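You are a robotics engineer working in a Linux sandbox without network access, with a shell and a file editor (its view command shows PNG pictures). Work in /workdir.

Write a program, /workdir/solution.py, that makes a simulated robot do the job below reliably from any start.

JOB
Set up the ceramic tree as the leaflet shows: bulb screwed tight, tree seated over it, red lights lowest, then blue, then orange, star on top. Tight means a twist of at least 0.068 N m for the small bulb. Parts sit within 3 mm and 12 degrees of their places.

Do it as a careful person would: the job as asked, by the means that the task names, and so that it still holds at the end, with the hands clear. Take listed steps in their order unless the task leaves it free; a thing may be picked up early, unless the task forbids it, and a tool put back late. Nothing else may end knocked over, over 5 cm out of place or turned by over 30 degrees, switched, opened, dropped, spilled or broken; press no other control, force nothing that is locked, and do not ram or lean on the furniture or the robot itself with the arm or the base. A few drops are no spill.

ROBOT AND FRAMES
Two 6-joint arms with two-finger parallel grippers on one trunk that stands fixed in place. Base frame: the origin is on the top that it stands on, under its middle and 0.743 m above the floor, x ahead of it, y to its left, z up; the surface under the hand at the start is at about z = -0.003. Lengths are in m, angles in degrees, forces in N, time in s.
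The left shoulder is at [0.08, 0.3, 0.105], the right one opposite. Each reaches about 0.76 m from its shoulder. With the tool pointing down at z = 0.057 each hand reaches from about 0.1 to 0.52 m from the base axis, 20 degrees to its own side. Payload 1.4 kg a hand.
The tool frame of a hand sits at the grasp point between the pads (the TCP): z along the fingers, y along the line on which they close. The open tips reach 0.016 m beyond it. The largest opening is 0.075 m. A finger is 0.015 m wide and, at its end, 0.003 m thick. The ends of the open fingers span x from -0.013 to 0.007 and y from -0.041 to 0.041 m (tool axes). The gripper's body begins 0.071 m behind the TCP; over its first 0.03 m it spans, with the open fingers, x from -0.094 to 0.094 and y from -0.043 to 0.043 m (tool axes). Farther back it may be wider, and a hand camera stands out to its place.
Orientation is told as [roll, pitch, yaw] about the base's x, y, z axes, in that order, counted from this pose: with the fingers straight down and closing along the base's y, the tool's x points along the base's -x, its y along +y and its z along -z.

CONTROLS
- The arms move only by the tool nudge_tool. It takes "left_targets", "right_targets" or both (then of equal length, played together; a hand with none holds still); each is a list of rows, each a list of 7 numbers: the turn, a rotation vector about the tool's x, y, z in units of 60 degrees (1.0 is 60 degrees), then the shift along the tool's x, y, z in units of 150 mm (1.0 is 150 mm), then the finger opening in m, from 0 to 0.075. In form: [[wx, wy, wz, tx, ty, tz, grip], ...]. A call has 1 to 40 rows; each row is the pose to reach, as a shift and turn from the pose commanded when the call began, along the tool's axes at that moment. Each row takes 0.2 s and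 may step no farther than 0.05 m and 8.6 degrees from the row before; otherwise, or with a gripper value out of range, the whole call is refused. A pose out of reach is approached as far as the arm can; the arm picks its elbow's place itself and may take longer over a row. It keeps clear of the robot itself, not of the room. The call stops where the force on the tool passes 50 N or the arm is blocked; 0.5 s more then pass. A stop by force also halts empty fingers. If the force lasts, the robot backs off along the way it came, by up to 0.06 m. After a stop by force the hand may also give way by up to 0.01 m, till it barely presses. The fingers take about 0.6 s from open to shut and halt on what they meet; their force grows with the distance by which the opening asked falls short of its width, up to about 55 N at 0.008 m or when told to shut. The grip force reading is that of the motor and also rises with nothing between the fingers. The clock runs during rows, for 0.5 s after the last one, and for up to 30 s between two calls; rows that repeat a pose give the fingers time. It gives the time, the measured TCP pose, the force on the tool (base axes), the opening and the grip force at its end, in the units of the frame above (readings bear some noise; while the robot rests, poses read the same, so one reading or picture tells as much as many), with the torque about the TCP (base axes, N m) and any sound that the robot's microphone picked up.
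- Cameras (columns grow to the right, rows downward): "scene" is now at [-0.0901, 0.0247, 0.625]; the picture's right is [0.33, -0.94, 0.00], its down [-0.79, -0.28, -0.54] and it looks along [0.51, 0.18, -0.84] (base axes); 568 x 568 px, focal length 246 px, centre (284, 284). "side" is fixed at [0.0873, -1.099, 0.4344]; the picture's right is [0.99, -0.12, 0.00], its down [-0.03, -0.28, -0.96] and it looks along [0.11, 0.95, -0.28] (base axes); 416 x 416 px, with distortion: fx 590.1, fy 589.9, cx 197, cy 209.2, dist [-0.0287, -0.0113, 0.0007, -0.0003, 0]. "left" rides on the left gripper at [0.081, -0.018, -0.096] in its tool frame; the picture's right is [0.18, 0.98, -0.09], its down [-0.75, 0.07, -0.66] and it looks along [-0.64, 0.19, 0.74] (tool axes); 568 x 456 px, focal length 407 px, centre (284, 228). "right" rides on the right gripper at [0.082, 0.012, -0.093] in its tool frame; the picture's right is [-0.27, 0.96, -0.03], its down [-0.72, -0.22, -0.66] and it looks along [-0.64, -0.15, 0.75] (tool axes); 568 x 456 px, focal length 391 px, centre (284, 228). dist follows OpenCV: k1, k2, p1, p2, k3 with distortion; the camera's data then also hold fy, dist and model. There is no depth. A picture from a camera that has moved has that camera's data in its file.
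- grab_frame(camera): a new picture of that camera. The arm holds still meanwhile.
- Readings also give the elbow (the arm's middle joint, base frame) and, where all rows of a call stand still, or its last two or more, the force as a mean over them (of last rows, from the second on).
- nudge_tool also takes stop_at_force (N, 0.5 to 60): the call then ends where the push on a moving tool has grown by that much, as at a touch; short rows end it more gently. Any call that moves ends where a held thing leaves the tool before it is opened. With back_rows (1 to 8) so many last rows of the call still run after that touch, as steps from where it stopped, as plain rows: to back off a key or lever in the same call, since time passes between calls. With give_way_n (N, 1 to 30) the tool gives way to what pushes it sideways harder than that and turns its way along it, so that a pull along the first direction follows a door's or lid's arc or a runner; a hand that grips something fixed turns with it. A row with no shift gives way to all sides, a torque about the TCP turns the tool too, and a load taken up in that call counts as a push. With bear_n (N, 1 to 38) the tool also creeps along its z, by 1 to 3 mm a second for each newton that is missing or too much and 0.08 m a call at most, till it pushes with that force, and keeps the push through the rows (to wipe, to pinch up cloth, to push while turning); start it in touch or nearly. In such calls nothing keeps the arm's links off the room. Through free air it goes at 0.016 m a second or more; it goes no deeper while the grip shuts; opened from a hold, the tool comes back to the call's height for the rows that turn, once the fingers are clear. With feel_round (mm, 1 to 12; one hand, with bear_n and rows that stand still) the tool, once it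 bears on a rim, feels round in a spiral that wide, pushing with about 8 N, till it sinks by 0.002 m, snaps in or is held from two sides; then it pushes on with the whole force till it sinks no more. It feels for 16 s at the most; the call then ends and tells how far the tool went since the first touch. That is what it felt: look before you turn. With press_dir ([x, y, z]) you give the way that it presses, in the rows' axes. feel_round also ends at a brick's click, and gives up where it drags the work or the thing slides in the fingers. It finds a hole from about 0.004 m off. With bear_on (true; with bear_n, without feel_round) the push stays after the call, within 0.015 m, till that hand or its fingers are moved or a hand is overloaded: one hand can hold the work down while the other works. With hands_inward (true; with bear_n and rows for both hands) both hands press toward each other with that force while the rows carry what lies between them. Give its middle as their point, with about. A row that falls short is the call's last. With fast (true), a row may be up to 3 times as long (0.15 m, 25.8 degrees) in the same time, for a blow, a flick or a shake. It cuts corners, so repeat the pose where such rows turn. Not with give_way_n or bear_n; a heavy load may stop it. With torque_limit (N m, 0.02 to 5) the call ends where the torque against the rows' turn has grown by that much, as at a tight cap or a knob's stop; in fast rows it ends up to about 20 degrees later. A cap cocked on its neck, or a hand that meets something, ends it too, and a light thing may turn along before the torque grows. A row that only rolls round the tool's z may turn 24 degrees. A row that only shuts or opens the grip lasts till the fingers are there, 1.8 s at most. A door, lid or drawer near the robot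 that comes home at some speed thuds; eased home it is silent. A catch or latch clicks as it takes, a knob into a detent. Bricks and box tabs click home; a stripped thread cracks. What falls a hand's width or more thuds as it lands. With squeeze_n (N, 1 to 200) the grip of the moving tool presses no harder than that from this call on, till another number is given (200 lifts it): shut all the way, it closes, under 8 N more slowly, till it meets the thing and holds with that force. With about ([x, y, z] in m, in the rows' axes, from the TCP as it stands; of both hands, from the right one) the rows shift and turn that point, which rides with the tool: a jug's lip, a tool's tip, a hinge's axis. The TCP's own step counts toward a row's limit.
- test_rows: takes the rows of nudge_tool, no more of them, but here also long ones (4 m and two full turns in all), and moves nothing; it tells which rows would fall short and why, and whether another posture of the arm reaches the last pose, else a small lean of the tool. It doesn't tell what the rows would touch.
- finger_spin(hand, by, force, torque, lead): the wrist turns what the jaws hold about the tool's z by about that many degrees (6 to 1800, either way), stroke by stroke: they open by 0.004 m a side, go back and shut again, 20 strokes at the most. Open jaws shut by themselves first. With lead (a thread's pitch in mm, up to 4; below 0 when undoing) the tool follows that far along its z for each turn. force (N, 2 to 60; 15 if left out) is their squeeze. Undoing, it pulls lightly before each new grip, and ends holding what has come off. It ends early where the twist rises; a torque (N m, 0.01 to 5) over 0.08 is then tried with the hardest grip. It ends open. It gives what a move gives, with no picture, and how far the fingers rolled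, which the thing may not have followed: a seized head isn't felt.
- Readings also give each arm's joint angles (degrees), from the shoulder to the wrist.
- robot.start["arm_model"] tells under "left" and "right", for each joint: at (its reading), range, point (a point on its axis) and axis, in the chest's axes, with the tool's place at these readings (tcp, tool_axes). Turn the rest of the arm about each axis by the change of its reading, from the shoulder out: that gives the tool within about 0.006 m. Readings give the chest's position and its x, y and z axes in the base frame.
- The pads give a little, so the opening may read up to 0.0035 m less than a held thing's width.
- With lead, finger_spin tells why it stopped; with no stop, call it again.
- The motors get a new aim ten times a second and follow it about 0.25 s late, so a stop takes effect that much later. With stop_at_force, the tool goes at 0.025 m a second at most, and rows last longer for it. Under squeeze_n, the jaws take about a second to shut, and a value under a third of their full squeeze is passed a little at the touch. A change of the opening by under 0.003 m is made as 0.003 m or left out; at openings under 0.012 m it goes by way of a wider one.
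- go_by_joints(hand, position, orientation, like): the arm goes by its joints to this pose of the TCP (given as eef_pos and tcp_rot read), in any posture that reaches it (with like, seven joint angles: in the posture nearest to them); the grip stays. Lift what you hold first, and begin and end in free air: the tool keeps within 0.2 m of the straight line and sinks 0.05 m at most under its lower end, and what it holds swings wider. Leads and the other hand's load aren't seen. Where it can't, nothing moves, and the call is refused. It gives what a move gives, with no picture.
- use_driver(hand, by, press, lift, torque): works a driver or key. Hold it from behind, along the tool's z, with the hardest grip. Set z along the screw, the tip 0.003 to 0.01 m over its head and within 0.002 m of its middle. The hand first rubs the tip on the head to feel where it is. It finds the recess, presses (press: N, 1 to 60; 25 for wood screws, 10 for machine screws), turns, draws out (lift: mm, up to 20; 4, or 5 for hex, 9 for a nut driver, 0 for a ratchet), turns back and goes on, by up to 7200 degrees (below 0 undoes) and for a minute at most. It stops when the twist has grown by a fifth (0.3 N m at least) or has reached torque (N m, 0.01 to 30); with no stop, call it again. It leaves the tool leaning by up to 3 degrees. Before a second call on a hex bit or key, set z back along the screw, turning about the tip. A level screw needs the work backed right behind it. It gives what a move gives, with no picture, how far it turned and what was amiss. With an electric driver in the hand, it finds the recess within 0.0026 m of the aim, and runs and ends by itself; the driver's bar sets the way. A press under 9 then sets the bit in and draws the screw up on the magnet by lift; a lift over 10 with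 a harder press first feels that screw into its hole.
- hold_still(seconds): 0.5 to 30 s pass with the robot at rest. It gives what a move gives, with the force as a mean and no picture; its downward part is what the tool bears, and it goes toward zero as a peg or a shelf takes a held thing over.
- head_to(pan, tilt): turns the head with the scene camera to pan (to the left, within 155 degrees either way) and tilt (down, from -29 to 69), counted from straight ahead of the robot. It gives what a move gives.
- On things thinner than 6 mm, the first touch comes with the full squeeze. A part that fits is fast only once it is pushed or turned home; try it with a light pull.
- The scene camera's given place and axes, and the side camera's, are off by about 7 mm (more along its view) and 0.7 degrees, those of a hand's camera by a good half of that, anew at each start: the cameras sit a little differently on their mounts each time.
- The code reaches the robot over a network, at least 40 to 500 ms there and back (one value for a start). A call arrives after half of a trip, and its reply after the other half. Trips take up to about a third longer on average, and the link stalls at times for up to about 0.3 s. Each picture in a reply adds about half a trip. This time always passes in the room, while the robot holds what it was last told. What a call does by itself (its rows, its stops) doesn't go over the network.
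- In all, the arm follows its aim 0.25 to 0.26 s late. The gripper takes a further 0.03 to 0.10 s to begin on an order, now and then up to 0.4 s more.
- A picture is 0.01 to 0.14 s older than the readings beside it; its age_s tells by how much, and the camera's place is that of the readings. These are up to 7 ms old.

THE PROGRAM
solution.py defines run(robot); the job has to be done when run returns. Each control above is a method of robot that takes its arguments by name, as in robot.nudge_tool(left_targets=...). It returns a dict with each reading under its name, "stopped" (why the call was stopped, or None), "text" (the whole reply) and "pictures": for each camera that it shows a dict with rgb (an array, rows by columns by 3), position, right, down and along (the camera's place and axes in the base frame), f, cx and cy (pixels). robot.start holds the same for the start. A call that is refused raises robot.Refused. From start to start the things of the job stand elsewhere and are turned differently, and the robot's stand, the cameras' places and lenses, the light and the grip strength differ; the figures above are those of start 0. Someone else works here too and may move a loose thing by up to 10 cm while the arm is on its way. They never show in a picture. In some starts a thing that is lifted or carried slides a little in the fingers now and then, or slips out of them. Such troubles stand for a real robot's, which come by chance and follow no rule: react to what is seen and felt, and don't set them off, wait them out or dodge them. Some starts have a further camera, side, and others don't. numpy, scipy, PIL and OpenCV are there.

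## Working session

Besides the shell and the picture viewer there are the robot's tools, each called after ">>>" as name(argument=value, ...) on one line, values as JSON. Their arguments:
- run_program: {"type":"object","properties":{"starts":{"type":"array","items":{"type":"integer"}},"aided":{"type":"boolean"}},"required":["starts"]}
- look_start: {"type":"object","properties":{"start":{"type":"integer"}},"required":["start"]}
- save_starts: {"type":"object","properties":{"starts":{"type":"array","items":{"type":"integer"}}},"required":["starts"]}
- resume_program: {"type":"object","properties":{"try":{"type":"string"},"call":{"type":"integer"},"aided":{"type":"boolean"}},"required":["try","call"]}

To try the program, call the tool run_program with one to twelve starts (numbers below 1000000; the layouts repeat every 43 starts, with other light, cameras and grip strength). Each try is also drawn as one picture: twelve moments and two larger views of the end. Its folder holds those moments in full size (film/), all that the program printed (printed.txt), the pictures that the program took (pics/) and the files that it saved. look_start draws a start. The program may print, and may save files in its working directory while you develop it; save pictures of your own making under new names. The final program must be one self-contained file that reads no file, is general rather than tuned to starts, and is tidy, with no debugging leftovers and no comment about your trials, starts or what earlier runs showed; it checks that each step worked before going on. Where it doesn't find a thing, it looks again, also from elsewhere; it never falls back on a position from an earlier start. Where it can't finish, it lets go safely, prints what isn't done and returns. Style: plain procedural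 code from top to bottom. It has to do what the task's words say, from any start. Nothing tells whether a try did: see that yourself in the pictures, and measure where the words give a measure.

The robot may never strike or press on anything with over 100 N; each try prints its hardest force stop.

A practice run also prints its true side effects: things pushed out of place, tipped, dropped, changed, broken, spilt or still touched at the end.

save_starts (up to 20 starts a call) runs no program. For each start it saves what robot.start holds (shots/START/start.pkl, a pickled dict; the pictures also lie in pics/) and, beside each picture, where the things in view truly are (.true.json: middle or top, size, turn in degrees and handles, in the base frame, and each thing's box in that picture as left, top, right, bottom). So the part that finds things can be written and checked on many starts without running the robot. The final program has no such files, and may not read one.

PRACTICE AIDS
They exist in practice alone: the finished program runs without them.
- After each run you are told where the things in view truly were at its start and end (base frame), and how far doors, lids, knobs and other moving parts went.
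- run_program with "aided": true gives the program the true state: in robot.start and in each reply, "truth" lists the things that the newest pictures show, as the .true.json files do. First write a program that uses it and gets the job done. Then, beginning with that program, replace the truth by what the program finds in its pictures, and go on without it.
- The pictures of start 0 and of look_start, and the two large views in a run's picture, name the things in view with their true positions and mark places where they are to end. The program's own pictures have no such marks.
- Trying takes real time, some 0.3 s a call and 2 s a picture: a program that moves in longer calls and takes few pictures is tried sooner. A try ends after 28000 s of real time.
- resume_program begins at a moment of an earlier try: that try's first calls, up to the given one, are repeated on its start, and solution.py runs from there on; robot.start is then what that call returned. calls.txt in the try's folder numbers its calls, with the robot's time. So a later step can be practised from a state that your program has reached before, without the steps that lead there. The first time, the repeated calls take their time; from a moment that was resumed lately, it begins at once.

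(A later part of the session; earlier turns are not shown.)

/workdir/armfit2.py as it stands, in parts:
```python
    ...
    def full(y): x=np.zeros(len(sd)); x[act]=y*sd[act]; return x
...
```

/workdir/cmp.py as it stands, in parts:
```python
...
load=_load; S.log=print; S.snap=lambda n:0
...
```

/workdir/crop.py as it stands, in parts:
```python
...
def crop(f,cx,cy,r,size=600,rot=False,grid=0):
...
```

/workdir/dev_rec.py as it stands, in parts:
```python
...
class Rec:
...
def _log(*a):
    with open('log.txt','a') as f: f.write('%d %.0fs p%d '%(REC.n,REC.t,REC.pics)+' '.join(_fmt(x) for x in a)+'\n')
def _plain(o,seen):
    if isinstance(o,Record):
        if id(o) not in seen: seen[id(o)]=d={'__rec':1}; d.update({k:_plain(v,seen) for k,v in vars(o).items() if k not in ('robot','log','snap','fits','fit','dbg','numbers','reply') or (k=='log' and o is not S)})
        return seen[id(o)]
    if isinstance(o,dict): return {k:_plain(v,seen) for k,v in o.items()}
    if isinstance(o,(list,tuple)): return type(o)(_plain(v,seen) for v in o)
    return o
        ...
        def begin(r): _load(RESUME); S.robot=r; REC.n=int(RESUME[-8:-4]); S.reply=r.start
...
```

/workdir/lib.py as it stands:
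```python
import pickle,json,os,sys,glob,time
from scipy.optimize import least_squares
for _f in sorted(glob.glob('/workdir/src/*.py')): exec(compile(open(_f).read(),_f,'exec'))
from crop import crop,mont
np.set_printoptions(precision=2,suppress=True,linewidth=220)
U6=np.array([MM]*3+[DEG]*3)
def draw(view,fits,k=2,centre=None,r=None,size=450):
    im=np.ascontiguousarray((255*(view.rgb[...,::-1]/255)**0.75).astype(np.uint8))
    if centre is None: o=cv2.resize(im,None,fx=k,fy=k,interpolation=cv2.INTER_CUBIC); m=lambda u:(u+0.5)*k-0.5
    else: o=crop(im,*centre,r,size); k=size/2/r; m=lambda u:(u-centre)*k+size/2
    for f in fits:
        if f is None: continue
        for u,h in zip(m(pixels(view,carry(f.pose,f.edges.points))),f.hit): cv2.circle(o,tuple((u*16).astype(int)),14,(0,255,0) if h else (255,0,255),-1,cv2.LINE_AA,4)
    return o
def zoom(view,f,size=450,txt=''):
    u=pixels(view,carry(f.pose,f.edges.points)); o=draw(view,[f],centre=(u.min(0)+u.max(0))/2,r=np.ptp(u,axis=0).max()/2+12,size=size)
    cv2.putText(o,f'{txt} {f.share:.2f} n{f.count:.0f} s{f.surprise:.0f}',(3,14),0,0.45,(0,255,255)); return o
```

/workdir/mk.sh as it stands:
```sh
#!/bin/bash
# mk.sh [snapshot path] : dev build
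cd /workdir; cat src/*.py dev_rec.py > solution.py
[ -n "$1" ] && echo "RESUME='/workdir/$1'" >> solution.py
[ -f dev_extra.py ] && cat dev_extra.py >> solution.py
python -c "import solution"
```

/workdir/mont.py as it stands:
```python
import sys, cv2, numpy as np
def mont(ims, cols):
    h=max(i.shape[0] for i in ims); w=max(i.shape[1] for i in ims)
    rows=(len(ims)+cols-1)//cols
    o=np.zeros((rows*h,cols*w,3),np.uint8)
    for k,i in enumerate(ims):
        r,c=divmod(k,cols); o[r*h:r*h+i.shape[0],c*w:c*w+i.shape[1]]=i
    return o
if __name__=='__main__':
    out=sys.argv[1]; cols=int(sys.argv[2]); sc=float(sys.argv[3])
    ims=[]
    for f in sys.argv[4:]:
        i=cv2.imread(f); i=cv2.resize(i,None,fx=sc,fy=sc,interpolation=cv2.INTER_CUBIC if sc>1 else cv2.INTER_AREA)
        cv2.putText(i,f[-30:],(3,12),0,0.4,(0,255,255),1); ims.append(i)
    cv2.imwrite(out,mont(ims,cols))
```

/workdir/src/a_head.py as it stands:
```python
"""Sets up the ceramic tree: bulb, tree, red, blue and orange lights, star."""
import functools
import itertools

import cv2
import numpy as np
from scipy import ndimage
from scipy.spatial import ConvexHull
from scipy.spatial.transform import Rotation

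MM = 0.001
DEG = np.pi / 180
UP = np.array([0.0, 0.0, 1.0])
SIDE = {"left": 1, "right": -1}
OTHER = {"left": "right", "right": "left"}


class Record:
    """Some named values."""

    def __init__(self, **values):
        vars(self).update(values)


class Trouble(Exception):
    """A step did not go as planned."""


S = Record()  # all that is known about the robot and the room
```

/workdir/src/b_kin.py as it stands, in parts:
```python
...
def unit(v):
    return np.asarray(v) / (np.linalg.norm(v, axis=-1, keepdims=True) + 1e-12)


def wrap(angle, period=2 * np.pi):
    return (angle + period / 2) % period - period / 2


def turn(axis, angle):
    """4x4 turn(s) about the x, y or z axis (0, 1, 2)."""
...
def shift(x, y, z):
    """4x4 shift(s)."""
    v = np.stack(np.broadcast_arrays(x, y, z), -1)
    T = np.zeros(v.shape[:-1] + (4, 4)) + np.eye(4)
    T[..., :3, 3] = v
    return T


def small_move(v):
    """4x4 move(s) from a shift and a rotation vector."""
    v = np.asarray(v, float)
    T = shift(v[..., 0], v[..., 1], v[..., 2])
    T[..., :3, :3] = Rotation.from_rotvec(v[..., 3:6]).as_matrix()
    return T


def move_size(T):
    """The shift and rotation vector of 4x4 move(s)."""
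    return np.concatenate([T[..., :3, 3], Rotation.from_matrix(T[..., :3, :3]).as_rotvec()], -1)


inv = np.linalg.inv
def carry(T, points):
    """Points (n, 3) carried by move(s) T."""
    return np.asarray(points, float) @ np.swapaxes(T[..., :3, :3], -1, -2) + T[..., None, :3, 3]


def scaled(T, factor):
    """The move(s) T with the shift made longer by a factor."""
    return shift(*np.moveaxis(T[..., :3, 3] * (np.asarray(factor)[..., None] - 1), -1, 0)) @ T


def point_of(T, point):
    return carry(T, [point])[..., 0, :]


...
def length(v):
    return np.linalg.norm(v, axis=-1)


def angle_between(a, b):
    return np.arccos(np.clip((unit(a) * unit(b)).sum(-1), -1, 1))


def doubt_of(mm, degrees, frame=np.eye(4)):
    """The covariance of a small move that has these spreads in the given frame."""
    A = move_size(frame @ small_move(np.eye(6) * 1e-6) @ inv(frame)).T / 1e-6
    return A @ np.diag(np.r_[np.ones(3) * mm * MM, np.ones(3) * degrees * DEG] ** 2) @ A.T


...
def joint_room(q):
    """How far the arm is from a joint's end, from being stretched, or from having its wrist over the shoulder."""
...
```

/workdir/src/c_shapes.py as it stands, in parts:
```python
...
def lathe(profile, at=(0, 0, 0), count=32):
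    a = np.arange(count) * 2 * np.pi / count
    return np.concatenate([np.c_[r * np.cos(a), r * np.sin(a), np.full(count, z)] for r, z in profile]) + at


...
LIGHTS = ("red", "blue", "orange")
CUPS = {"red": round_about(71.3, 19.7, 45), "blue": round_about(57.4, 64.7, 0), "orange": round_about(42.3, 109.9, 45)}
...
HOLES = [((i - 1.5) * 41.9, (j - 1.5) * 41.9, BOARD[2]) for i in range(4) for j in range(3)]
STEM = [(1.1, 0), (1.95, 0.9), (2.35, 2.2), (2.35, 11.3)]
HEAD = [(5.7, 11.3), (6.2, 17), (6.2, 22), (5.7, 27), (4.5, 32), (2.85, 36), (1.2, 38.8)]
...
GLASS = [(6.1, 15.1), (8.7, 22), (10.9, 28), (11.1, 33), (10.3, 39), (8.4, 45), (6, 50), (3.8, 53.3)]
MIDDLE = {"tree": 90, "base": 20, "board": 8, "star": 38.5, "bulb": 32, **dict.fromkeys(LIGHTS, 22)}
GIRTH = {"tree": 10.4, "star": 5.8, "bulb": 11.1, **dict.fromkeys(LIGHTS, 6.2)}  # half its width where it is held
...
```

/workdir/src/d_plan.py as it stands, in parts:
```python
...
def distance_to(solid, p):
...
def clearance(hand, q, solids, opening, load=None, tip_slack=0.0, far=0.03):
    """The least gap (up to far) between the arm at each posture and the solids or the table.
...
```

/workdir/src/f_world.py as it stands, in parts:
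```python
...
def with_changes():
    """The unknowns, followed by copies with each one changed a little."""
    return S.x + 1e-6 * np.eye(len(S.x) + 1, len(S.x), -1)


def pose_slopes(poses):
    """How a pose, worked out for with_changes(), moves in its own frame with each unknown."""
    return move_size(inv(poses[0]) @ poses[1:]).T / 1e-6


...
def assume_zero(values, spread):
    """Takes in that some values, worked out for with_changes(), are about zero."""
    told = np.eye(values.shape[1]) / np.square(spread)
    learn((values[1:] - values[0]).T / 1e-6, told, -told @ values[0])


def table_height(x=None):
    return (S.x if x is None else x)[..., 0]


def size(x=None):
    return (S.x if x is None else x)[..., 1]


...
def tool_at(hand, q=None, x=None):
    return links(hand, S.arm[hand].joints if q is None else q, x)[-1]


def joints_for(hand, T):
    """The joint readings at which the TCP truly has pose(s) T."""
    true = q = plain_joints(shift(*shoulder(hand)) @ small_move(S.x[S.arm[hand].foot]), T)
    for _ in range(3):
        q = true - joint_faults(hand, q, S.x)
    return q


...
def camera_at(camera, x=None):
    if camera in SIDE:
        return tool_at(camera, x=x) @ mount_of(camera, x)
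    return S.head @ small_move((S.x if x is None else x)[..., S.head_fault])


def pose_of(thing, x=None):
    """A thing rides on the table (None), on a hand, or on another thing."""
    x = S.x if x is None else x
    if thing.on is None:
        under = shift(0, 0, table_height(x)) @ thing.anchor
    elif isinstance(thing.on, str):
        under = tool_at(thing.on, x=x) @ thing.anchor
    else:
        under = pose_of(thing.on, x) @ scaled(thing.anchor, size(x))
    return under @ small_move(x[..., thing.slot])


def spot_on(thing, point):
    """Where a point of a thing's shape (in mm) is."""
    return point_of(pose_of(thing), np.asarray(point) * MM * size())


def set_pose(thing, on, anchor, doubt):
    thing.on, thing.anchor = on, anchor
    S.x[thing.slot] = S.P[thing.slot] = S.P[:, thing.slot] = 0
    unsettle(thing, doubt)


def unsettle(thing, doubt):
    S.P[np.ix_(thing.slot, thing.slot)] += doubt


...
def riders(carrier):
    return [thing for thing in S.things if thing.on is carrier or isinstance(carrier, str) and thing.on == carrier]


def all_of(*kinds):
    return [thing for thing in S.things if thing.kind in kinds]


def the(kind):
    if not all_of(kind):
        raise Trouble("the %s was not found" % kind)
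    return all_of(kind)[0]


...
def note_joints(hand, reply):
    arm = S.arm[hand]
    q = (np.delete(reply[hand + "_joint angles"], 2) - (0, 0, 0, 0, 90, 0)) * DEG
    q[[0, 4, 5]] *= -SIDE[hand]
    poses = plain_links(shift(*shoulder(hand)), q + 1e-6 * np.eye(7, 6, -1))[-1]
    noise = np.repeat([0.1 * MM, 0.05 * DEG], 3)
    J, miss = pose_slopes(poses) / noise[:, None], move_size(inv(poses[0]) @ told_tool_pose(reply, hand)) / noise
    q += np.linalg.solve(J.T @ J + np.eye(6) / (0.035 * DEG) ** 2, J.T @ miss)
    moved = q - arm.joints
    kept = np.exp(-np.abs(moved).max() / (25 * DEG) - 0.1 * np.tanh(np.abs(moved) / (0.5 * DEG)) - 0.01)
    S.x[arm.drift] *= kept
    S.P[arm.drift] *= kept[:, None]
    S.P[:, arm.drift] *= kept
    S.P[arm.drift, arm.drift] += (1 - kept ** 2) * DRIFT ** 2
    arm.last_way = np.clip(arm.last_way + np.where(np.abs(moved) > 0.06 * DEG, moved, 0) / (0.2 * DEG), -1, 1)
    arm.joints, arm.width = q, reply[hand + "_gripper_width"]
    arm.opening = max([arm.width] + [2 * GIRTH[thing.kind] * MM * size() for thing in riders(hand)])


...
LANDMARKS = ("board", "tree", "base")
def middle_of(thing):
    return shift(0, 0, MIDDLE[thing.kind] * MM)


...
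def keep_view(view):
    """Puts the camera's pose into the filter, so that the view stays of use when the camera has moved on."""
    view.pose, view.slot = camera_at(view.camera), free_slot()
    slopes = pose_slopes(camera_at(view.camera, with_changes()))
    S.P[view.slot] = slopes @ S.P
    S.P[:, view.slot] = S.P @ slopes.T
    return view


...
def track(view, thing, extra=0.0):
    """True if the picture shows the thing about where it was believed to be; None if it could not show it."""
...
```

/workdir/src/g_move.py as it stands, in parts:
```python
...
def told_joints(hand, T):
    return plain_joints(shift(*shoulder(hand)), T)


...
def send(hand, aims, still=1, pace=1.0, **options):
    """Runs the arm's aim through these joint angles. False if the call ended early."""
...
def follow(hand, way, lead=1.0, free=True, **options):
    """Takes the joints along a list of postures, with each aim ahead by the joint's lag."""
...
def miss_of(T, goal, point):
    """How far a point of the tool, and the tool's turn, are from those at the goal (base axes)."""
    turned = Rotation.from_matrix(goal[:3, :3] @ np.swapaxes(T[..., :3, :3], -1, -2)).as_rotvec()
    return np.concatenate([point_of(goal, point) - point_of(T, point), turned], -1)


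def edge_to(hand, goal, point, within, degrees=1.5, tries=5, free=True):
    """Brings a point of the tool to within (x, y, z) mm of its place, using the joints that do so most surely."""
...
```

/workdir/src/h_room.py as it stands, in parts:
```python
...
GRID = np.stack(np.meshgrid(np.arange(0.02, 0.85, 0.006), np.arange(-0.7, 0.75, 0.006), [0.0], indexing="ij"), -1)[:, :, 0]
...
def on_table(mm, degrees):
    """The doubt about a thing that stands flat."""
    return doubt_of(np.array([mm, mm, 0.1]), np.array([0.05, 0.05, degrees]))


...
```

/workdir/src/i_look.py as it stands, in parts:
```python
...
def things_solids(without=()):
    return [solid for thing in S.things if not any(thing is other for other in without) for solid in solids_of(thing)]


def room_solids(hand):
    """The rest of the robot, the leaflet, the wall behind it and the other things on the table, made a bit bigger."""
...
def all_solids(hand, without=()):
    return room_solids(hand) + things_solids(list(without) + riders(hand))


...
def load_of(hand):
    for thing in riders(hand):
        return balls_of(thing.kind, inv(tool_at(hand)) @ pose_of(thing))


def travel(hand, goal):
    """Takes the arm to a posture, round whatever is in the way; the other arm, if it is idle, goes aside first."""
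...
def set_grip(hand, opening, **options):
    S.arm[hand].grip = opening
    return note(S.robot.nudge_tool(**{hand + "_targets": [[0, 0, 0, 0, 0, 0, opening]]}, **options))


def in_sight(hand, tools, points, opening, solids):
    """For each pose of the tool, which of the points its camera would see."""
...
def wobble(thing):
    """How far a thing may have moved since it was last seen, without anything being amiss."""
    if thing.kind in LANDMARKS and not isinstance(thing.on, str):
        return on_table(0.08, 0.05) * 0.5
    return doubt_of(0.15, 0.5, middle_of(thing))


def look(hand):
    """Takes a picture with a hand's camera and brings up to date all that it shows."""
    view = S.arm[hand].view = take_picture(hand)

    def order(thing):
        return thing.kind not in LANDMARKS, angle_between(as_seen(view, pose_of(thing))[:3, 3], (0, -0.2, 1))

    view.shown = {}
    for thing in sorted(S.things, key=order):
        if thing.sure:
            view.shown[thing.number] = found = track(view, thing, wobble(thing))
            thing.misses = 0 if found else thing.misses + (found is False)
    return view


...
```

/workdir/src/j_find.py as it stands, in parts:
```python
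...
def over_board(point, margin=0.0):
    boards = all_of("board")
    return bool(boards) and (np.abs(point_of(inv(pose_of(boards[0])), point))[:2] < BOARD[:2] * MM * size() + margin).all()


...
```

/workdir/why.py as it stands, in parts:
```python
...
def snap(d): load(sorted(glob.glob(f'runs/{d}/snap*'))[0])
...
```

```bash
cd /workdir && python - <<'E'
p='src/f_world.py'; s=open(p).read()
a=s.index('def pose_of'); b=s.index('def spot_on')
s=s[:a]+'''def footing(thing, x):
    """A thing, or a seat for one, rides on the table (None), on a hand, or on another thing."""
    if thing.on is None:
        return shift(0, 0, table_height(x)) @ thing.anchor
    if thing.on in SIDE:
        return tool_at(thing.on, x=x) @ thing.anchor
    return pose_of(thing.on, x) @ scaled(thing.anchor, size(x))


def pose_of(thing, x=None):
    x = S.x if x is None else x
    return footing(thing, x) @ small_move(x[..., thing.slot])


def tie(slot, poses):
    """Makes six unknowns stand for the doubt about a pose that was worked out for with_changes()."""
    slopes = pose_slopes(poses)
    S.x[slot] = 0
    S.P[slot] = slopes @ S.P
    S.P[:, slot] = S.P @ slopes.T


def ride_on(thing, carrier):
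    """Gives a thing another carrier, leaving it where it is."""
    x = with_changes()
    poses = pose_of(thing, x)
    thing.on, thing.anchor = carrier, np.eye(4)
    thing.anchor = scaled(inv(footing(thing, S.x)) @ poses[0], 1 / size() if carrier in S.things else 1)
    tie(thing.slot, inv(footing(thing, x)) @ poses)


'''+s[b:]
s=s.replace('''    slopes = pose_slopes(camera_at(view.camera, with_changes()))
    S.P[view.slot] = slopes @ S.P
    S.P[:, view.slot] = S.P @ slopes.T
''','''    tie(view.slot, camera_at(view.camera, with_changes()))
''')
s=s.replace("if thing.on is carrier or isinstance(carrier, str) and thing.on == carrier]","if thing.on == carrier]")
s=s.replace("[2 * GIRTH[thing.kind] * MM * size() for thing in riders(hand)]","[width_of(thing.kind, inv(thing.anchor)) for thing in riders(hand)]")
open(p,'w').write(s)

p='src/j_find.py'; s=open(p).read()
s=s.replace('''  # DEV
                    break
''','''  # DEV
                    if over_board(spot_on(thing, (0, 0, MIDDLE[kind]))):
                        ride_on(thing, the("board"))
                    break
''')
open(p,'w').write(s)

p='src/i_look.py'; s=open(p).read()
s=s.replace('''    if thing.kind in LANDMARKS and not isinstance(thing.on, str):
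        return on_table(0.08, 0.05) * 0.5
    return doubt_of(0.15, 0.5, middle_of(thing))
''','''    if thing.on in SIDE:
        pads = inv(thing.anchor) @ shift(0, 0, 0.009)
        return doubt_of(np.array([0.1, 0.02, 0.1]), np.array([0.15, 0.35, 0.15]), scaled(pads, 1 / size()))
    if thing.kind in LANDMARKS:
        return doubt_of(np.array([0.08, 0.08, 0.005]), np.array([0.003, 0.003, 0.1]))
    return doubt_of(0.12, 0.4, middle_of(thing))
''')
s=s.replace('''    view.shown = {}
    for thing in sorted(S.things, key=order):
        if thing.sure:
            view.shown[thing.number] = found = track(view, thing, wobble(thing))
            thing.misses = 0 if found else thing.misses + (found is False)
    return view
''','''    view.shown = {thing: track(view, thing, wobble(thing)) for thing in sorted(S.things, key=order) if thing.sure}
    for thing, found in view.shown.items():
        if found is False:
            view.shown[thing] = found = bool(track(view, thing, 300 * wobble(thing)))
        thing.misses = 0 if found else thing.misses + (found is False)
    return view
''')
s=s.replace("if not any(thing is other for other in without)","if thing not in without")
open(p,'w').write(s)
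E
cat > src/k_grasp.py <<'E'

# ---------------------------------------------------------------- choosing how to hold a thing and where to take it
# A hold is the tool's pose in the thing's frame. Costs are in rough units; inf means that it can't be done.

LIFT = {"tree": 0.07, "star": 0.022, "bulb": 0.024, **dict.fromkeys(LIGHTS, 0.022)}  # how far it goes straight up
LENGTH = {"bulb": GLASS[-1][1], **dict.fromkeys(LIGHTS, HEAD[-1][1])}
TO_TAKE, TO_LET_GO = 0.010, 0.006  # how much wider than a thing the fingers open
EXTRA_MOVE = 2.5


def width_of(kind, hold):
    return (LENGTH[kind] if kind in LENGTH and abs(hold[2, 1]) > 0.7 else 2 * GIRTH[kind]) * MM * size()


def holds_for(kind):
    """Holds across a thing (by height on it, point of the pads and lean of the tool) and end to end, with costs."""
    spots = {"tree": [(176, 0, 5, 0)], "star": [(41, 0, 7, 0), (46, 0, 10, 0.4)],
             "bulb": [(32, 0, 8, 0), (32, 0, 11, 0.5)]}.get(
        kind, [(21, 1, 10, 0), (23, 1, 11.5, 0.3), (20, -1, 12.5, 0.4), (20, 3, 12.5, 0.4)])
    holds, costs = [], []
    for (height, x, z, cost), lean in itertools.product(spots, range(-130, 131, 10)):
        holds.append(shift(0, 0, height * MM * size()) @ turn(1, np.pi + lean * DEG) @ shift(-x * MM, 0, -z * MM))
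        end_on = np.exp(-((lean - 38) / 14) ** 2) * (kind in LIGHTS)  # the camera would look along its axis
        costs.append(cost + 1.5 * end_on + 0.004 * abs(lean) + 2 * (kind == "bulb" and lean != 0))
    for way in (1, -1) if kind in LENGTH else ():
        holds.append(shift(0, 0, LENGTH[kind] * MM * size() / 2) @ turn(0, way * np.pi / 2) @ shift(0, 0, -0.011))
        costs.append(3)
    return np.array(holds), np.array(costs)


def spins_for(kind, giving):
    """The turns about its own axis that make no difference to a thing."""
    step = {"star": (180, 90), "tree": (10, 90)}.get(kind, (15, 7.5))[giving]
    return turn(2, np.arange(0, 360, step) * DEG)


def work_cost(hand, tools, opening, lift, without, sights):
    """What it costs to go down to, and up from, each pose of the tool, while seeing some points."""
    shape, tools = tools.shape[:-2], tools.reshape(-1, 4, 4)
    raised = shift(0, 0, np.array([0, 0.5, 1]) * lift)[:, None] @ tools
    q = joints_for(hand, raised)
    room = joint_room(q).min(0)
    cost = np.where(room > 2.5 * DEG, 1.5 * np.clip(1 - room / (14 * DEG), 0, 1) ** 2, np.inf)
    things = things_solids(without)
    for level, solids, least, plenty in [(0, things, 1.2, 9), (2, things, 1.2, 9), (1, things, 1.2, 9),
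                                         (1, room_solids(hand), 2, 9)]:
        left = np.flatnonzero(np.isfinite(cost))
        if len(left):
            gap = clearance(hand, q[level, left], solids, opening, tip_slack=0.007, far=0.01) / MM
            cost[left] += np.where(gap > least, 2 * (np.maximum(plenty - gap, 0) / (plenty - least)) ** 2, np.inf)
    left = np.flatnonzero(np.isfinite(cost))
    if len(left):
        cost[left] += 1 - in_sight(hand, raised[2, left], sights, opening, things).mean(1)
    return cost.reshape(shape)


def cost_table(kind, T, holds, without, giving):
    """The cost of taking a thing from the pose T, or of giving it up there, by hand, hold and spin."""
    tools = T @ spins_for(kind, giving) @ holds[:, None]
    heights = (165, 187) if kind == "tree" else (13, 16) if giving else (13, 1.5 * MIDDLE[kind])
    sights = carry(T, lathe([(4, z) for z in heights], count=3) * MM * size())
    openings = np.array([width_of(kind, hold) for hold in holds]) + (TO_LET_GO if giving else TO_TAKE)
    table = np.zeros((2,) + tools.shape[:2])
    for (k, hand), opening in itertools.product(enumerate(SIDE), set(openings)):
        table[k, openings == opening] = work_cost(hand, tools[openings == opening], opening, LIFT[kind], without, sights)
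    return table


def seat_pose(seat):
    return footing(seat, S.x)


def seats_for(kind):
    """The places where things of this kind belong."""
    if kind in ("bulb", "tree"):
        on, places = the("base"), [(0, 0, 29.5 if kind == "tree" else 33)]
    else:
        on, places = the("tree"), [(x, y, z - STEM[-1][1]) for x, y, z in CUPS.get(kind, [(0, 0, 187)])]
    return [Record(name=(kind, k), on=on, anchor=shift(*np.array(place) * MM)) for k, place in enumerate(places)]


def gap_at(points, solids):
    return np.min([distance_to(solid, np.atleast_2d(points)) for solid in solids], axis=0)


def stops_for(thing):
    """Places where a thing can be put down in order to take it anew: holes of the board, free spots on the table."""
    kind, stops = thing.kind, []
    for board in all_of("board"):
        for x, y, z in {"tree": [], "bulb": [BULB_HOLE], "star": HOLES + [STAR_HOLE]}.get(kind, HOLES):
            if gap_at(spot_on(board, (x, y, z + 10)), things_solids([thing, board])) > 0.016:
                stops.append(Record(name=None, on=board, anchor=shift(x * MM, y * MM, (z - STEM[-1][1]) * MM)))
    spots = GRID[::3, ::3].reshape(-1, 3)
    spots = spots[(spots[:, 0] > 0.14) & (length(spots) < 0.5) & (length(spots - pose_of(thing)[:3, 3]) < 0.3)]
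    solids = things_solids([thing]) + room_solids("left") + room_solids("right")
    spots = spots[gap_at(spots + UP * (table_height() + 0.01), solids) > (0.1 if kind == "tree" else 0.05)]
    for x, y, _ in S.random.permutation(spots)[:24 * (kind != "star")]:
        lying = shift(0, 0, GIRTH[kind] * MM * size()) @ turn(0, np.pi / 2) @ shift(0, 0, -MIDDLE[kind] * MM)
        stops.append(Record(name=None, on=None, anchor=shift(x, y, 0) @ turn(2, S.random.uniform(0, 2 * np.pi))
                            @ (np.eye(4) if kind == "tree" else lying)))
    return stops


def hold_on(thing):
    return inv(pose_of(thing)) @ tool_at(thing.on)


def plan_moves(thing, seats, stops=()):
    """For each seat, the first move on the cheapest way there, by up to two stops."""
    kind = thing.kind
    holds, hold_costs = holds_for(kind)
    if thing.on in SIDE:
        holds, hold_costs = np.r_[holds, [hold_on(thing)]], np.r_[hold_costs, 0]
        taking = np.full((2, len(holds), 1), np.inf)
        taking[list(SIDE).index(thing.on), -1] = 0
    else:
        taking = cost_table(kind, pose_of(thing), holds, [thing], False)
        taking += S.random.uniform(0, 0.5 * thing.tries, taking.shape[:2] + (1,))
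    places = list(seats) + list(stops)
    giving = np.array([cost_table(kind, seat_pose(place), holds, [thing], place in seats).min(2) for place in places])
    first = (taking.min(2) + hold_costs + giving).reshape(len(places), -1)
    step = (giving[:, None] + giving + hold_costs).min((2, 3)) + EXTRA_MOVE
    step[:len(seats)] = np.inf
    np.fill_diagonal(step, 0)
    total = first.min(1)[:, None] + (step[:, :, None] + step).min(1)
    moves = []
    for goal in range(len(seats)):
        place = total[:, goal].argmin()
        hand, hold = divmod(first[place].argmin(), len(holds))
        moves.append(Record(thing=thing, cost=total[place, goal], hand=list(SIDE)[hand], to=places[place],
                            hold=spins_for(kind, False)[taking[hand, hold].argmin()] @ holds[hold], seat=seats[goal]))
    return moves


def share_out(things, seats):
    """Straight moves that give each thing a seat of its own as cheaply as can be, the cheapest first."""
    moves = [plan_moves(thing, seats) for thing in things]
    costs = np.array([[min(move.cost, 7 + 0.001 * min(move.cost, 99)) for move in row] for row in moves])
    chosen = [moves[i][j] for i, j in zip(*linear_sum_assignment(costs))]
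    return sorted(chosen, key=lambda move: min(move.cost, 7) + 2 * move.thing.tries)


def next_move(things, seats):
    for move in share_out(things, seats):
        if move.cost > 4.5:
            move = plan_moves(move.thing, [move.seat], stops_for(move.thing))[0]
        if np.isfinite(move.cost):
            return move
    raise Trouble("no way was found to take the %s to its place" % things[0].kind)

E
sed -i 's/^from scipy import ndimage/from scipy import ndimage\nfrom scipy.optimize import linear_sum_assignment/' src/a_head.py
sed -i 's/^STEM = /STAR_HOLE, BULB_HOLE = (21, 73, BOARD[2]), (-63, 73, BOARD[2])\nSTEM = /' src/c_shapes.py
cat > feas.py <<'E'
from cmp import *
def lean(H): return 'E' if abs(H[2,1])>.7 else round(wrap(np.arctan2(-H[2,0],H[2,2])-np.pi)/DEG)
def desc(t):
    T=pose_of(t); return 'L' if T[2,2]<.5 else 'H' if over_board(T[:3,3]) else 'S'
if __name__=='__main__':
  for d in sum([sorted(glob.glob(f'runs/{a}*')) for a in sys.argv[1:]],[]):
    load(sorted(glob.glob(d+'/snap*'))[0]); t0=time.time(); o=d[9:]
    for kind in ('bulb','tree')+LIGHTS+('star',):
        o+=' |'+kind[:2]
        for _ in range(10):
            th=[t for t in all_of(kind) if t.seat is None]; seats=[s for s in seats_for(kind) if s.name not in [t.seat for t in S.things]]
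            if not th: break
            try: m=next_move(th,seats)
            except Trouble:
                o+=' FAIL'+''.join(desc(t) for t in th)+str([s.name[1] for s in seats])
                for t,s_ in zip(th,seats): set_pose(t,s_.on,s_.anchor,doubt_of(1,1))
                break
            o+=' %s%s%s%s:%.0f'%(desc(m.thing),m.hand[0],lean(m.hold),'' if m.to.name else '>H' if m.to.on else '>T',m.cost)
            set_pose(m.thing,m.to.on,m.to.anchor,doubt_of(1,1)); m.thing.seat=m.to.name
    print(o,'%.0fs'%(time.time()-t0))
E
python feas.py 010
```

```text
start0 |bu Hl0:0 |tr Sr-90:1 |re Hl10:1 Hl10:1 Lr-60:1 Sr10:2 |bl Lr-70:1 Lr-70:1 LlE>T:10 Ll70:1 FAILL[0] |or Hl-30:1 Hl-40:1 Hl-10:1 Sr-30:2 |st Hl-40:0 36s
start12 |bu LlE>T:9 Lr50:2 |tr Sl-30:0 |re Hl10:1 Sr-40:1 Hl-40:1 Lr-60:3 |bl Hl-10:1 Lr70:2 Sr30:4 |or Sl-30:1 Sr-30:1 Hl-10:2 Hl20:2 |st Hl-40:0 24s
start13 |bu LrE>T:11 Ll50:2 |tr Sl-40:1 |re Sr10:1 Hl10:1 Sl-40:1 Sr-40:1 |bl Hl10:1 Hl-40:2 Hr-40:2 Hl30:5 |or Sr-40:1 Hr-30:1 Hl-30:1 Sl-40:2 |st Hr-50:0 32s
start26 |bu Hl0:0 |tr Sl-40:1 |re Hl10:1 Hr10:1 Hr20:1 Lr-80>T:5 Ll60:1 |bl Hl10:1 Lr-70:1 Ll60:1 Lr-90:1 |or Lr-80:1 Hr-30:1 Ll100>T:5 Ll-70:1 Ll100>T:8 Ll90>T:4 Ll-70:1 |st Hl-40:0 51s
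```

```bash
cd /workdir && cat > src/l_skills.py <<'E'

# ---------------------------------------------------------------- taking and putting

def glide(hand, goal, free=True, pace=0.2):
    """Takes the tool slowly along a straight line."""
    now = tool_at(hand)
    move = move_size(inv(now) @ goal)
    shares = np.linspace(0, 1, int(length(move[:3]) / 0.012) + 2)[1:, None]
    way = joints_for(hand, now @ small_move(shares * move))
    if (joint_room(way) < -1.5 * DEG).any():
        raise Trouble("the %s hand can't reach" % hand)
    if not follow(hand, list(way), free=free, pace=pace):
        raise Trouble("the %s hand was stopped" % hand)


def standoff(hand, T):
    """A roomy pose near T, with a free straight line between the two."""
    arm = S.arm[hand]
    ways = unit(np.r_[[UP, UP / 2 - T[:3, 2]], lathe([(0.7, 1), (1, 0.3)], count=8)])
    poses = shift(*(ways[:, None] * np.array([0, 0.008, 0.016, 0.027, 0.04])[:, None]).T) @ T
    q = joints_for(hand, poses)
    gap = clearance(hand, np.nan_to_num(q).reshape(-1, 6), all_solids(hand), max(arm.opening, arm.grip), load_of(hand))
    gap = np.where(joint_room(q) > 2 * DEG, gap.reshape(q.shape[:2]), -1)
    worth = np.minimum(gap, 0.022) - 0.03 * length((poses - T)[..., :3, 3]) - 0.03 * length((poses - T)[..., :2, 3])
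    worth[1:][np.minimum.accumulate(gap[1:]) < min(gap[0, 0] - 0.0005, 0.006)] = -2
    return poses[np.unravel_index(worth.argmax(), worth.shape)]


def confirm(hand, thing):
    """Looks, and makes sure that the picture shows the thing."""
    view = look(hand)
    if not view.shown[thing] and not track(view, thing, 2000 * wobble(thing)):
        raise Trouble("the %s is not seen where it was" % thing.kind)
    thing.misses = 0
    return view


def is_holding(hand, thing):
    return S.arm[hand].width > width_of(thing.kind, hold_on(thing)) - 0.0065


SQUEEZE = {"tree": 45, "bulb": 14}


def take(hand, thing, hold):
    """Goes down round a thing, with its eye on it, and grips it."""
    kind, width = thing.kind, width_of(thing.kind, hold)
    planned, pads = pose_of(thing) @ hold, (0, 0, 0.011)

    def goal(lift):
        off = miss_of(planned, pose_of(thing) @ hold, pads)
        if length(off[:3]) > 0.012 or angle_between(pose_of(thing)[:3, 2], (planned @ inv(hold))[:3, 2]) > 12 * DEG:
            raise Trouble("the %s has moved" % kind)
        return shift(*off[:3] + UP * lift) @ planned

    set_grip(hand, width + TO_TAKE)
    travel(hand, joints_for(hand, standoff(hand, goal(0.022))))
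    look(hand)
    glide(hand, goal(0.022))
    confirm(hand, thing)
    for lift, within in [(0.008, (1.5, 1.5, 2.5)), (0, (1.3, 1.3, 1))]:
        edge_to(hand, goal(lift), pads, np.array(within), 2.5, 3)
        look(hand)
    edge_to(hand, goal(0), pads, np.array([1.6, 1.6, 1.2]), 3, 2)
    S.log("take", kind, thing.number, "miss", miss_of(tool_at(hand), goal(0), pads) / U6)  # DEV
    set_grip(hand, 0, squeeze_n=SQUEEZE.get(kind, 20))
    S.log("  width", S.arm[hand].width / MM, width / MM, "force", S.reply[hand + "_gripper_force"])  # DEV
    if not -0.0065 < S.arm[hand].width - width < 0.003:
        set_grip(hand, width + TO_TAKE)
        raise Trouble("the fingers did not get hold of the %s" % kind)
    pinch(hand, thing)


def pinch(hand, thing):
    """Notes that a thing now rides on a hand, squarely between the pads."""
    jog(thing.on)
    ride_on(thing, hand)
    pads = inv(thing.anchor) @ shift(0, 0, 0.011)
    unsettle(thing, doubt_of(np.array([0.5, 2, 0.5]), np.array([3, 2, 3]), scaled(pads, 1 / size())))
    x = with_changes()
    T = inv(tool_at(hand, x=x)) @ pose_of(thing, x)
    if abs(pads[2, 1]) < 0.7:
        assume_zero(np.c_[point_of(T, (0, 0, pads[2, 3]))[:, 1], T[:, 1, 2]], [0.25 * MM, 1.2 * DEG])
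    thing.seat, S.arm[hand].opening = None, width_of(thing.kind, pads)


def jog(thing, amount=40):
    """Notes that a big thing, and what it stands on, may have been pushed a little."""
    if thing in S.things:
        unsettle(thing, amount * wobble(thing))
        jog(thing.on, amount)


def lift_off(hand, height):
    """Straight up, then away to where there is room."""
    for share in (1, 0.6, 0.3):
        if joint_room(joints_for(hand, shift(0, 0, share * height) @ tool_at(hand))) > -DEG:
            glide(hand, shift(0, 0, share * height) @ tool_at(hand), False, 0.12)
            break
    glide(hand, standoff(hand, tool_at(hand)))


def let_go(hand, thing, carrier):
    width = width_of(thing.kind, hold_on(thing))
    ride_on(thing, carrier)
    set_grip(hand, width + TO_LET_GO)


def bring(hand, thing, place, steps):
    """Brings a held thing over its place and down by steps (height, allowed miss sideways), looking at each."""
    kind = thing.kind
    costs = cost_table(kind, seat_pose(place), hold_on(thing)[None], [thing], True)[list(SIDE).index(hand), 0]
    if not np.isfinite(costs.min()):
        raise Trouble("the %s can't be put there as it is held" % kind)
    spin = spins_for(kind, True)[costs.argmin()]
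    lead = (0, 0, 0) if seat_pose(place)[2, 2] > 0.5 else (0, 0, MIDDLE[kind] * MM * size())

    def goal(lift):
        return shift(0, 0, lift) @ seat_pose(place) @ spin @ hold_on(thing)

    travel(hand, joints_for(hand, standoff(hand, goal(LIFT[kind]))))
    confirm(hand, thing)
    glide(hand, goal(LIFT[kind]))
    confirm(hand, thing)
    for k, (lift, within) in enumerate(steps):
        allowed = np.array([within, within, 1.5])
        for _ in range(3):
            edge_to(hand, goal(lift * MM), point_of(inv(hold_on(thing)), lead), allowed, 2.5, 3, free=k == 0)
            confirm(hand, thing)
            miss = miss_of(tool_at(hand), goal(lift * MM), point_of(inv(hold_on(thing)), lead))
            S.log("  bring", kind, lift, miss / U6, "slip", move_size(inv(thing.anchor) @ inv(hold_on(thing))) / U6, np.array(S.reply[hand + "_force"]))  # DEV
            if length(miss[:3] / MM / allowed) < 1.4:
                break
        else:
            if length(miss[:3] / MM / allowed) > 2.2:
                raise Trouble("the %s does not go into its place" % kind)
    return spin


def put(hand, thing, place):
    steps = [(15, 0.8), (8, 1.3), (1.5, 1.6)] if place.on is not None else [(8, 3), (1.5, 4)]
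    if thing.kind == "tree":
        steps = [(60, 3), (35, 3), (13, 1.2), (5, 1.5), (0, 2)]
    spin = bring(hand, thing, place, steps)
    let_go(hand, thing, place.on)
    jog(place.on)
    doubt = doubt_of(np.array([0.5, 0.5, 1.5]), np.array([4, 4, 3])) if place.on else doubt_of(2, 5, middle_of(thing))
    set_pose(thing, place.on, place.anchor @ spin, doubt_of(1.5, np.array([0.5, 0.5, 3])) if thing.kind == "tree" else doubt)
    look(hand)
    lift_off(hand, 0.022)
    confirm(hand, thing)
    S.log("put", thing.kind, move_size(inv(seat_pose(place) @ spin) @ pose_of(thing)) / U6)  # DEV
    thing.seat = place.name


def carry_out(move):
    hand, thing = move.hand, move.thing
    S.snap("move %s %d %s to %s cost %.1f" % (thing.kind, thing.number, hand, move.to.name, move.cost))  # DEV
    if thing.on != hand:
        take(hand, thing, move.hold)
        lift_off(hand, LIFT[thing.kind])
        confirm(hand, thing)
        S.log("  in hand", move_size(inv(thing.anchor) @ inv(hold_on(thing))) / U6)  # DEV
    put(hand, thing, move.to)

E
cat >> dev_rec.py <<'E'
U6=np.array([MM]*3+[DEG]*3)
E
sed -i "s/'fit','dbg','numbers','reply')/'fit','dbg','numbers','reply','shown','drawn','spots')/" dev_rec.py
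cat > dev_extra.py <<'E'
def _run(robot):
    begin(robot)
    for t in S.things:
        if t.kind not in LANDMARKS and over_board(spot_on(t,(0,0,22))): ride_on(t,the('board'))
    m=next_move(all_of('bulb'),seats_for('bulb')); hand,thing=m.hand,m.thing
    take(hand,thing,m.hold); lift_off(hand,.024); confirm(hand,thing)
    spin=bring(hand,thing,m.to,[(14,.7),(9,1)])
    S.snap('over socket')
    for k in range(8):
        follow(hand,[joints_for(hand,shift(0,0,-.002)@tool_at(hand))],free=False,pace=.2) if k==0 else send(hand,[told_joints(hand,shift(0,0,-.002)@S.arm[hand].aim)],still=2)
        look(hand); _log('down',move_size(inv(pose_of(the('base'))@spin)@pose_of(thing))/U6/size(),np.array(S.reply[hand+'_force']))
    S.snap('pressed')
E
./mk.sh $(ls runs/010_start0/snap*); ls runs/010_start0/snap*
```

```text
runs/010_start0/snap_0036.pkl
```

>>> resume_program(try="010_start0", call=36, aided=true)

```text
start 0: the program ran to its end; ended at 136 s after 47 calls; force stops 0; side effects: tree bulb is still touched; picture: runs/011_start0/film.png
truly, at the start (base frame, m): tree base middle [0.239, 0.14, 0.02], turned -154.0 degrees; ceramic tree middle [0.225, 0.35, 0.095], turned 28.0 degrees; peg light middle [0.24, -0.165, 0.023], turned -95.0 degrees; peg light middle [0.282, -0.119, 0.023], turned 138.0 degrees; peg light middle [0.409, -0.08, 0.018], turned -46.0 degrees; peg light middle [0.364, -0.218, 0.004], turned -178.0 degrees; peg light middle [0.301, -0.232, 0.004], turned 156.0 degrees; peg light middle [0.271, 0.036, 0.004], turned -178.0 degrees; peg light middle [0.265, -0.241, 0.004], turned 1.0 degrees; peg light middle [0.186, 0.048, 0.004], turned 169.0 degrees; peg light middle [0.232, -0.033, 0.023], turned -171.0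 degrees; peg light middle [0.279, -0.074, 0.023], turned -20.0 degrees; peg light middle [0.417, -0.176, 0.018], turned 147.0 degrees; peg light middle [0.326, -0.116, 0.023], turned 163.0 degrees; star middle [0.379, -0.113, 0.035], turned 98.0 degrees; small bulb middle [0.374, -0.025, 0.03], turned 132.0 degrees
truly, at the end (base frame, m): tree base middle [0.239, 0.138, 0.02], turned -154.0 degrees; ceramic tree middle [0.225, 0.35, 0.095], turned 28.0 degrees; peg light middle [0.24, -0.165, 0.023], turned -95.0 degrees; peg light middle [0.282, -0.119, 0.023], turned 138.0 degrees; peg light middle [0.409, -0.08, 0.018], turned -46.0 degrees; peg light middle [0.364, -0.218, 0.004], turned -178.0 degrees; peg light middle [0.301, -0.232, 0.004], turned 156.0 degrees; peg light middle [0.271, 0.036, 0.004], turned -178.0 degrees; peg light middle [0.265, -0.241, 0.004], turned 1.0 degrees; peg light middle [0.186, 0.048, 0.004], turned 169.0 degrees; peg light middle [0.233, -0.033, 0.023], turned -171.0 degrees; peg light middle [0.279, -0.075, 0.023], turned -20.0 degrees; peg light middle [0.417, -0.176, 0.018], turned 147.0 degrees; peg light middle [0.326, -0.116, 0.023], turned 163.0 degrees; star middle [0.379, -0.113, 0.035], turned 98.0 degrees; small bulb middle [0.239, 0.138, 0.063], turned -80.0 degrees
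```

```bash
cd /workdir && grep -v '^[0-9]* [0-9]*s p[0-9]*   [0-9]' runs/011_start0/log.txt; ls runs/011_start0/ | tr '\n' ' '; python mont.py view/a.png 3 0.7 runs/011_start0/v0{02,04,05,07,09,17}.jpg
```

```text
50 98s p4 take bulb 25 miss [0.4,-0.4,1.1,0.0,0.2,-0.1]
51 100s p4   width 22.2 23.5 force 15.8
63 120s p8   bring bulb 14 [-0.2,-0.2,0.5,-1.6,-0.5,-0.7] slip [0.7,2.2,-2.3,4.7,2.7,-0.7] [-0.3,0.3,0.5]
67 123s p9   bring bulb 9 [0.2,-0.2,-0.4,-2.4,-1.1,0.6] slip [0.7,2.2,-2.4,4.6,2.8,-0.8] [-0.7,0.5,0.2]
67 123s p9 SNAP over socket
69 125s p10 down [-0.4,0.3,40.2,-1.2,-2.0,-0.9] [-0.4,0.7,1.1]
71 126s p11 down [-0.7,0.4,38.7,-1.2,-1.9,-1.1] [-0.8,-1.1,0.8]
73 128s p12 down [-0.6,0.4,36.6,-1.2,-1.9,-1.3] [-0.6,-0.7,0.3]
75 129s p13 down [-0.1,0.5,35.5,-1.2,-1.9,-1.4] [-0.2,-1.5,0.4]
77 131s p14 down [0.5,1.6,32.7,-0.7,-2.1,-1.5] [-1.1,-0.1,2.2]
79 132s p15 down [0.5,1.8,32.6,-0.5,-2.2,-1.6] [0.1,-0.3,3.1]
81 134s p16 down [0.5,1.9,32.5,-0.4,-2.2,-1.8] [-0.5,0.0,4.4]
83 136s p17 down [1.0,2.5,31.4,2.0,-0.0,-1.5] [-1.0,-1.3,6.6]
83 136s p17 SNAP pressed
83 136s p17 size 1.060 table -4.9 real 67
calls.txt film film.png log.txt pics printed.txt rec.pkl snap_0067.pkl snap_0083.pkl solution.py v001.jpg v002.jpg v003.jpg v004.jpg v005.jpg v006.jpg v007.jpg v008.jpg v009.jpg v010.jpg v011.jpg v012.jpg v013.jpg v014.jpg v015.jpg v016.jpg v017.jpg 
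```

View /workdir/view/a.png

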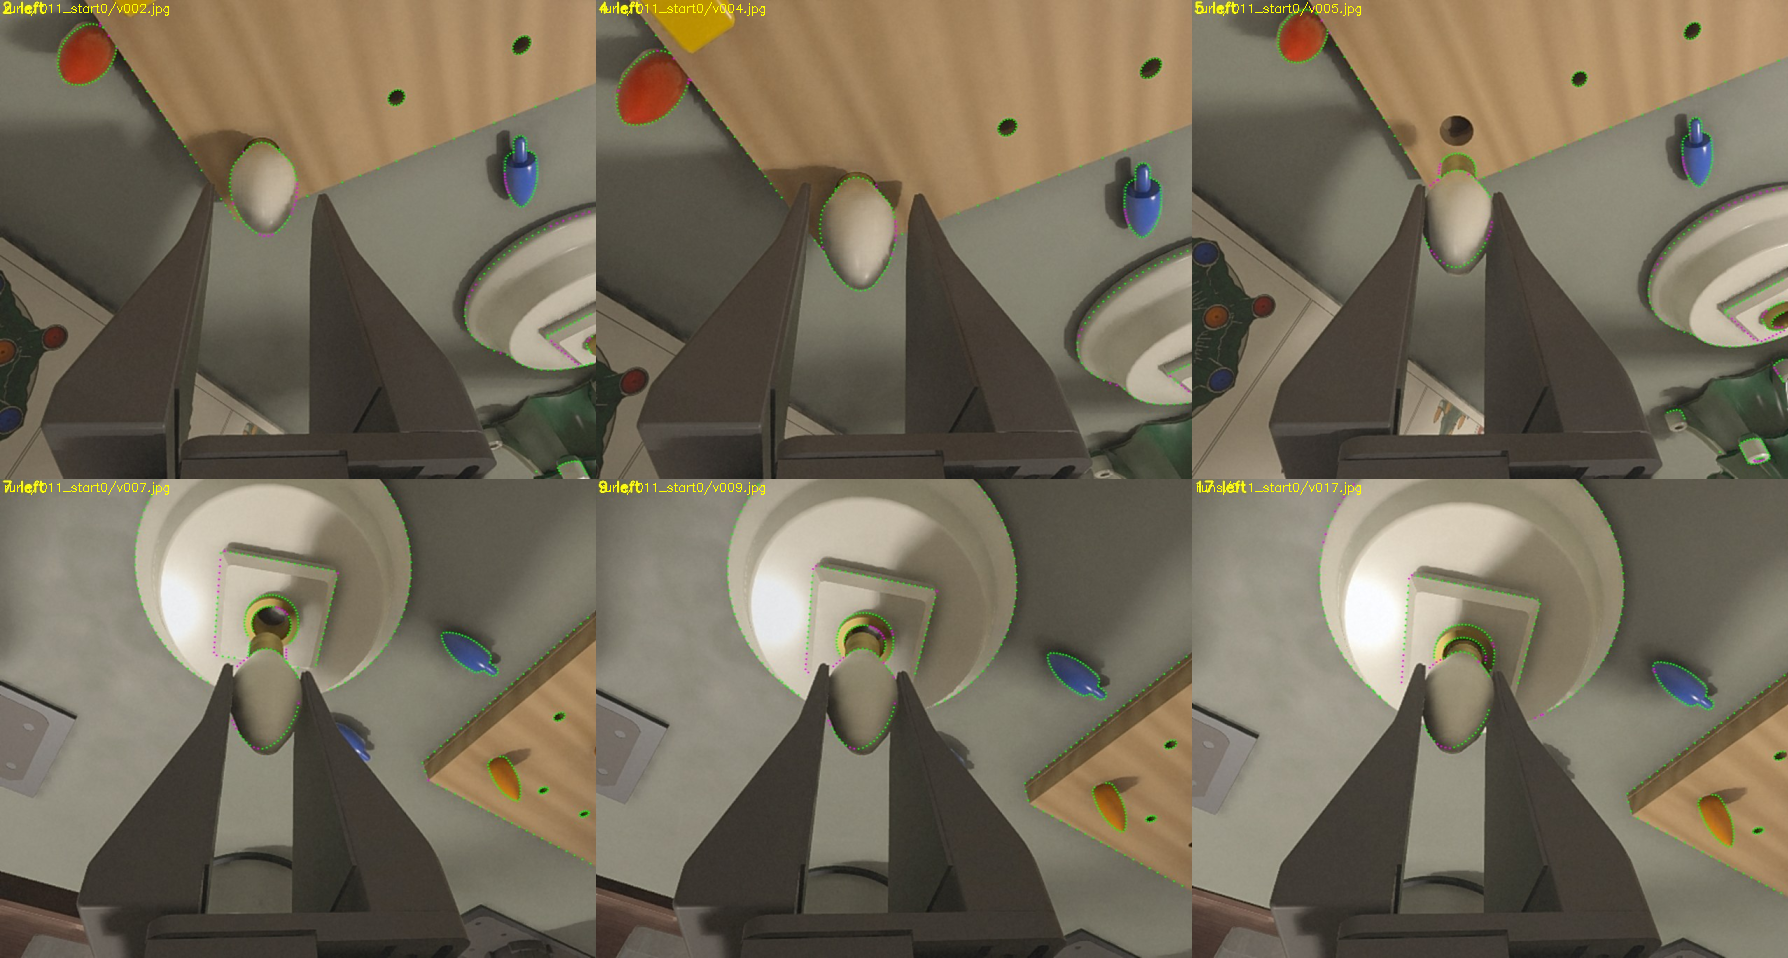

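```bash
cd /workdir && cat > rp.py <<'E'
# replay a recorded try through the current code (replies in order, whatever was asked)
from cmp import *
def records(d):
    st,L=pickle.load(open(f'runs/{d}/rec.pkl','rb'))
    for n,k,o in L:
        if isinstance(o,dict):
            for p in (o.get('pictures') or {}).values(): p['rgb']=cv2.imdecode(p['rgb'],1)
    return st,L
def pics(d): return [next(iter(o['pictures'].values())) for n,k,o in records(d)[1] if isinstance(o,dict) and o.get('pictures')]
def gam(p): return np.ascontiguousarray((255*(p['rgb'][...,::-1]/255)**0.75).astype(np.uint8))
E
cat > t.py <<'E'
from rp import *
P=pics('011_start0'); Q=pics('010_start12')
ims=[crop(gam(P[i]),x,y,r,450,grid=20) for i,x,y,r in [(3,250,220,70),(4,253,200,70),(6,253,200,70),(16,253,195,70)]]
ims+=[crop(gam(Q[i]),x,y,r,450,grid=20) for i,x,y,r in [(13,467,97,52),(15,438,183,45),(18,243,177,50)]]
ims.append(crop('runs/010_start12/v014.jpg',467*1.5,97*1.5,78,450))
cv2.imwrite('view/a.png',mont(ims,4))
E
python t.py
```

```text
(no output)
```

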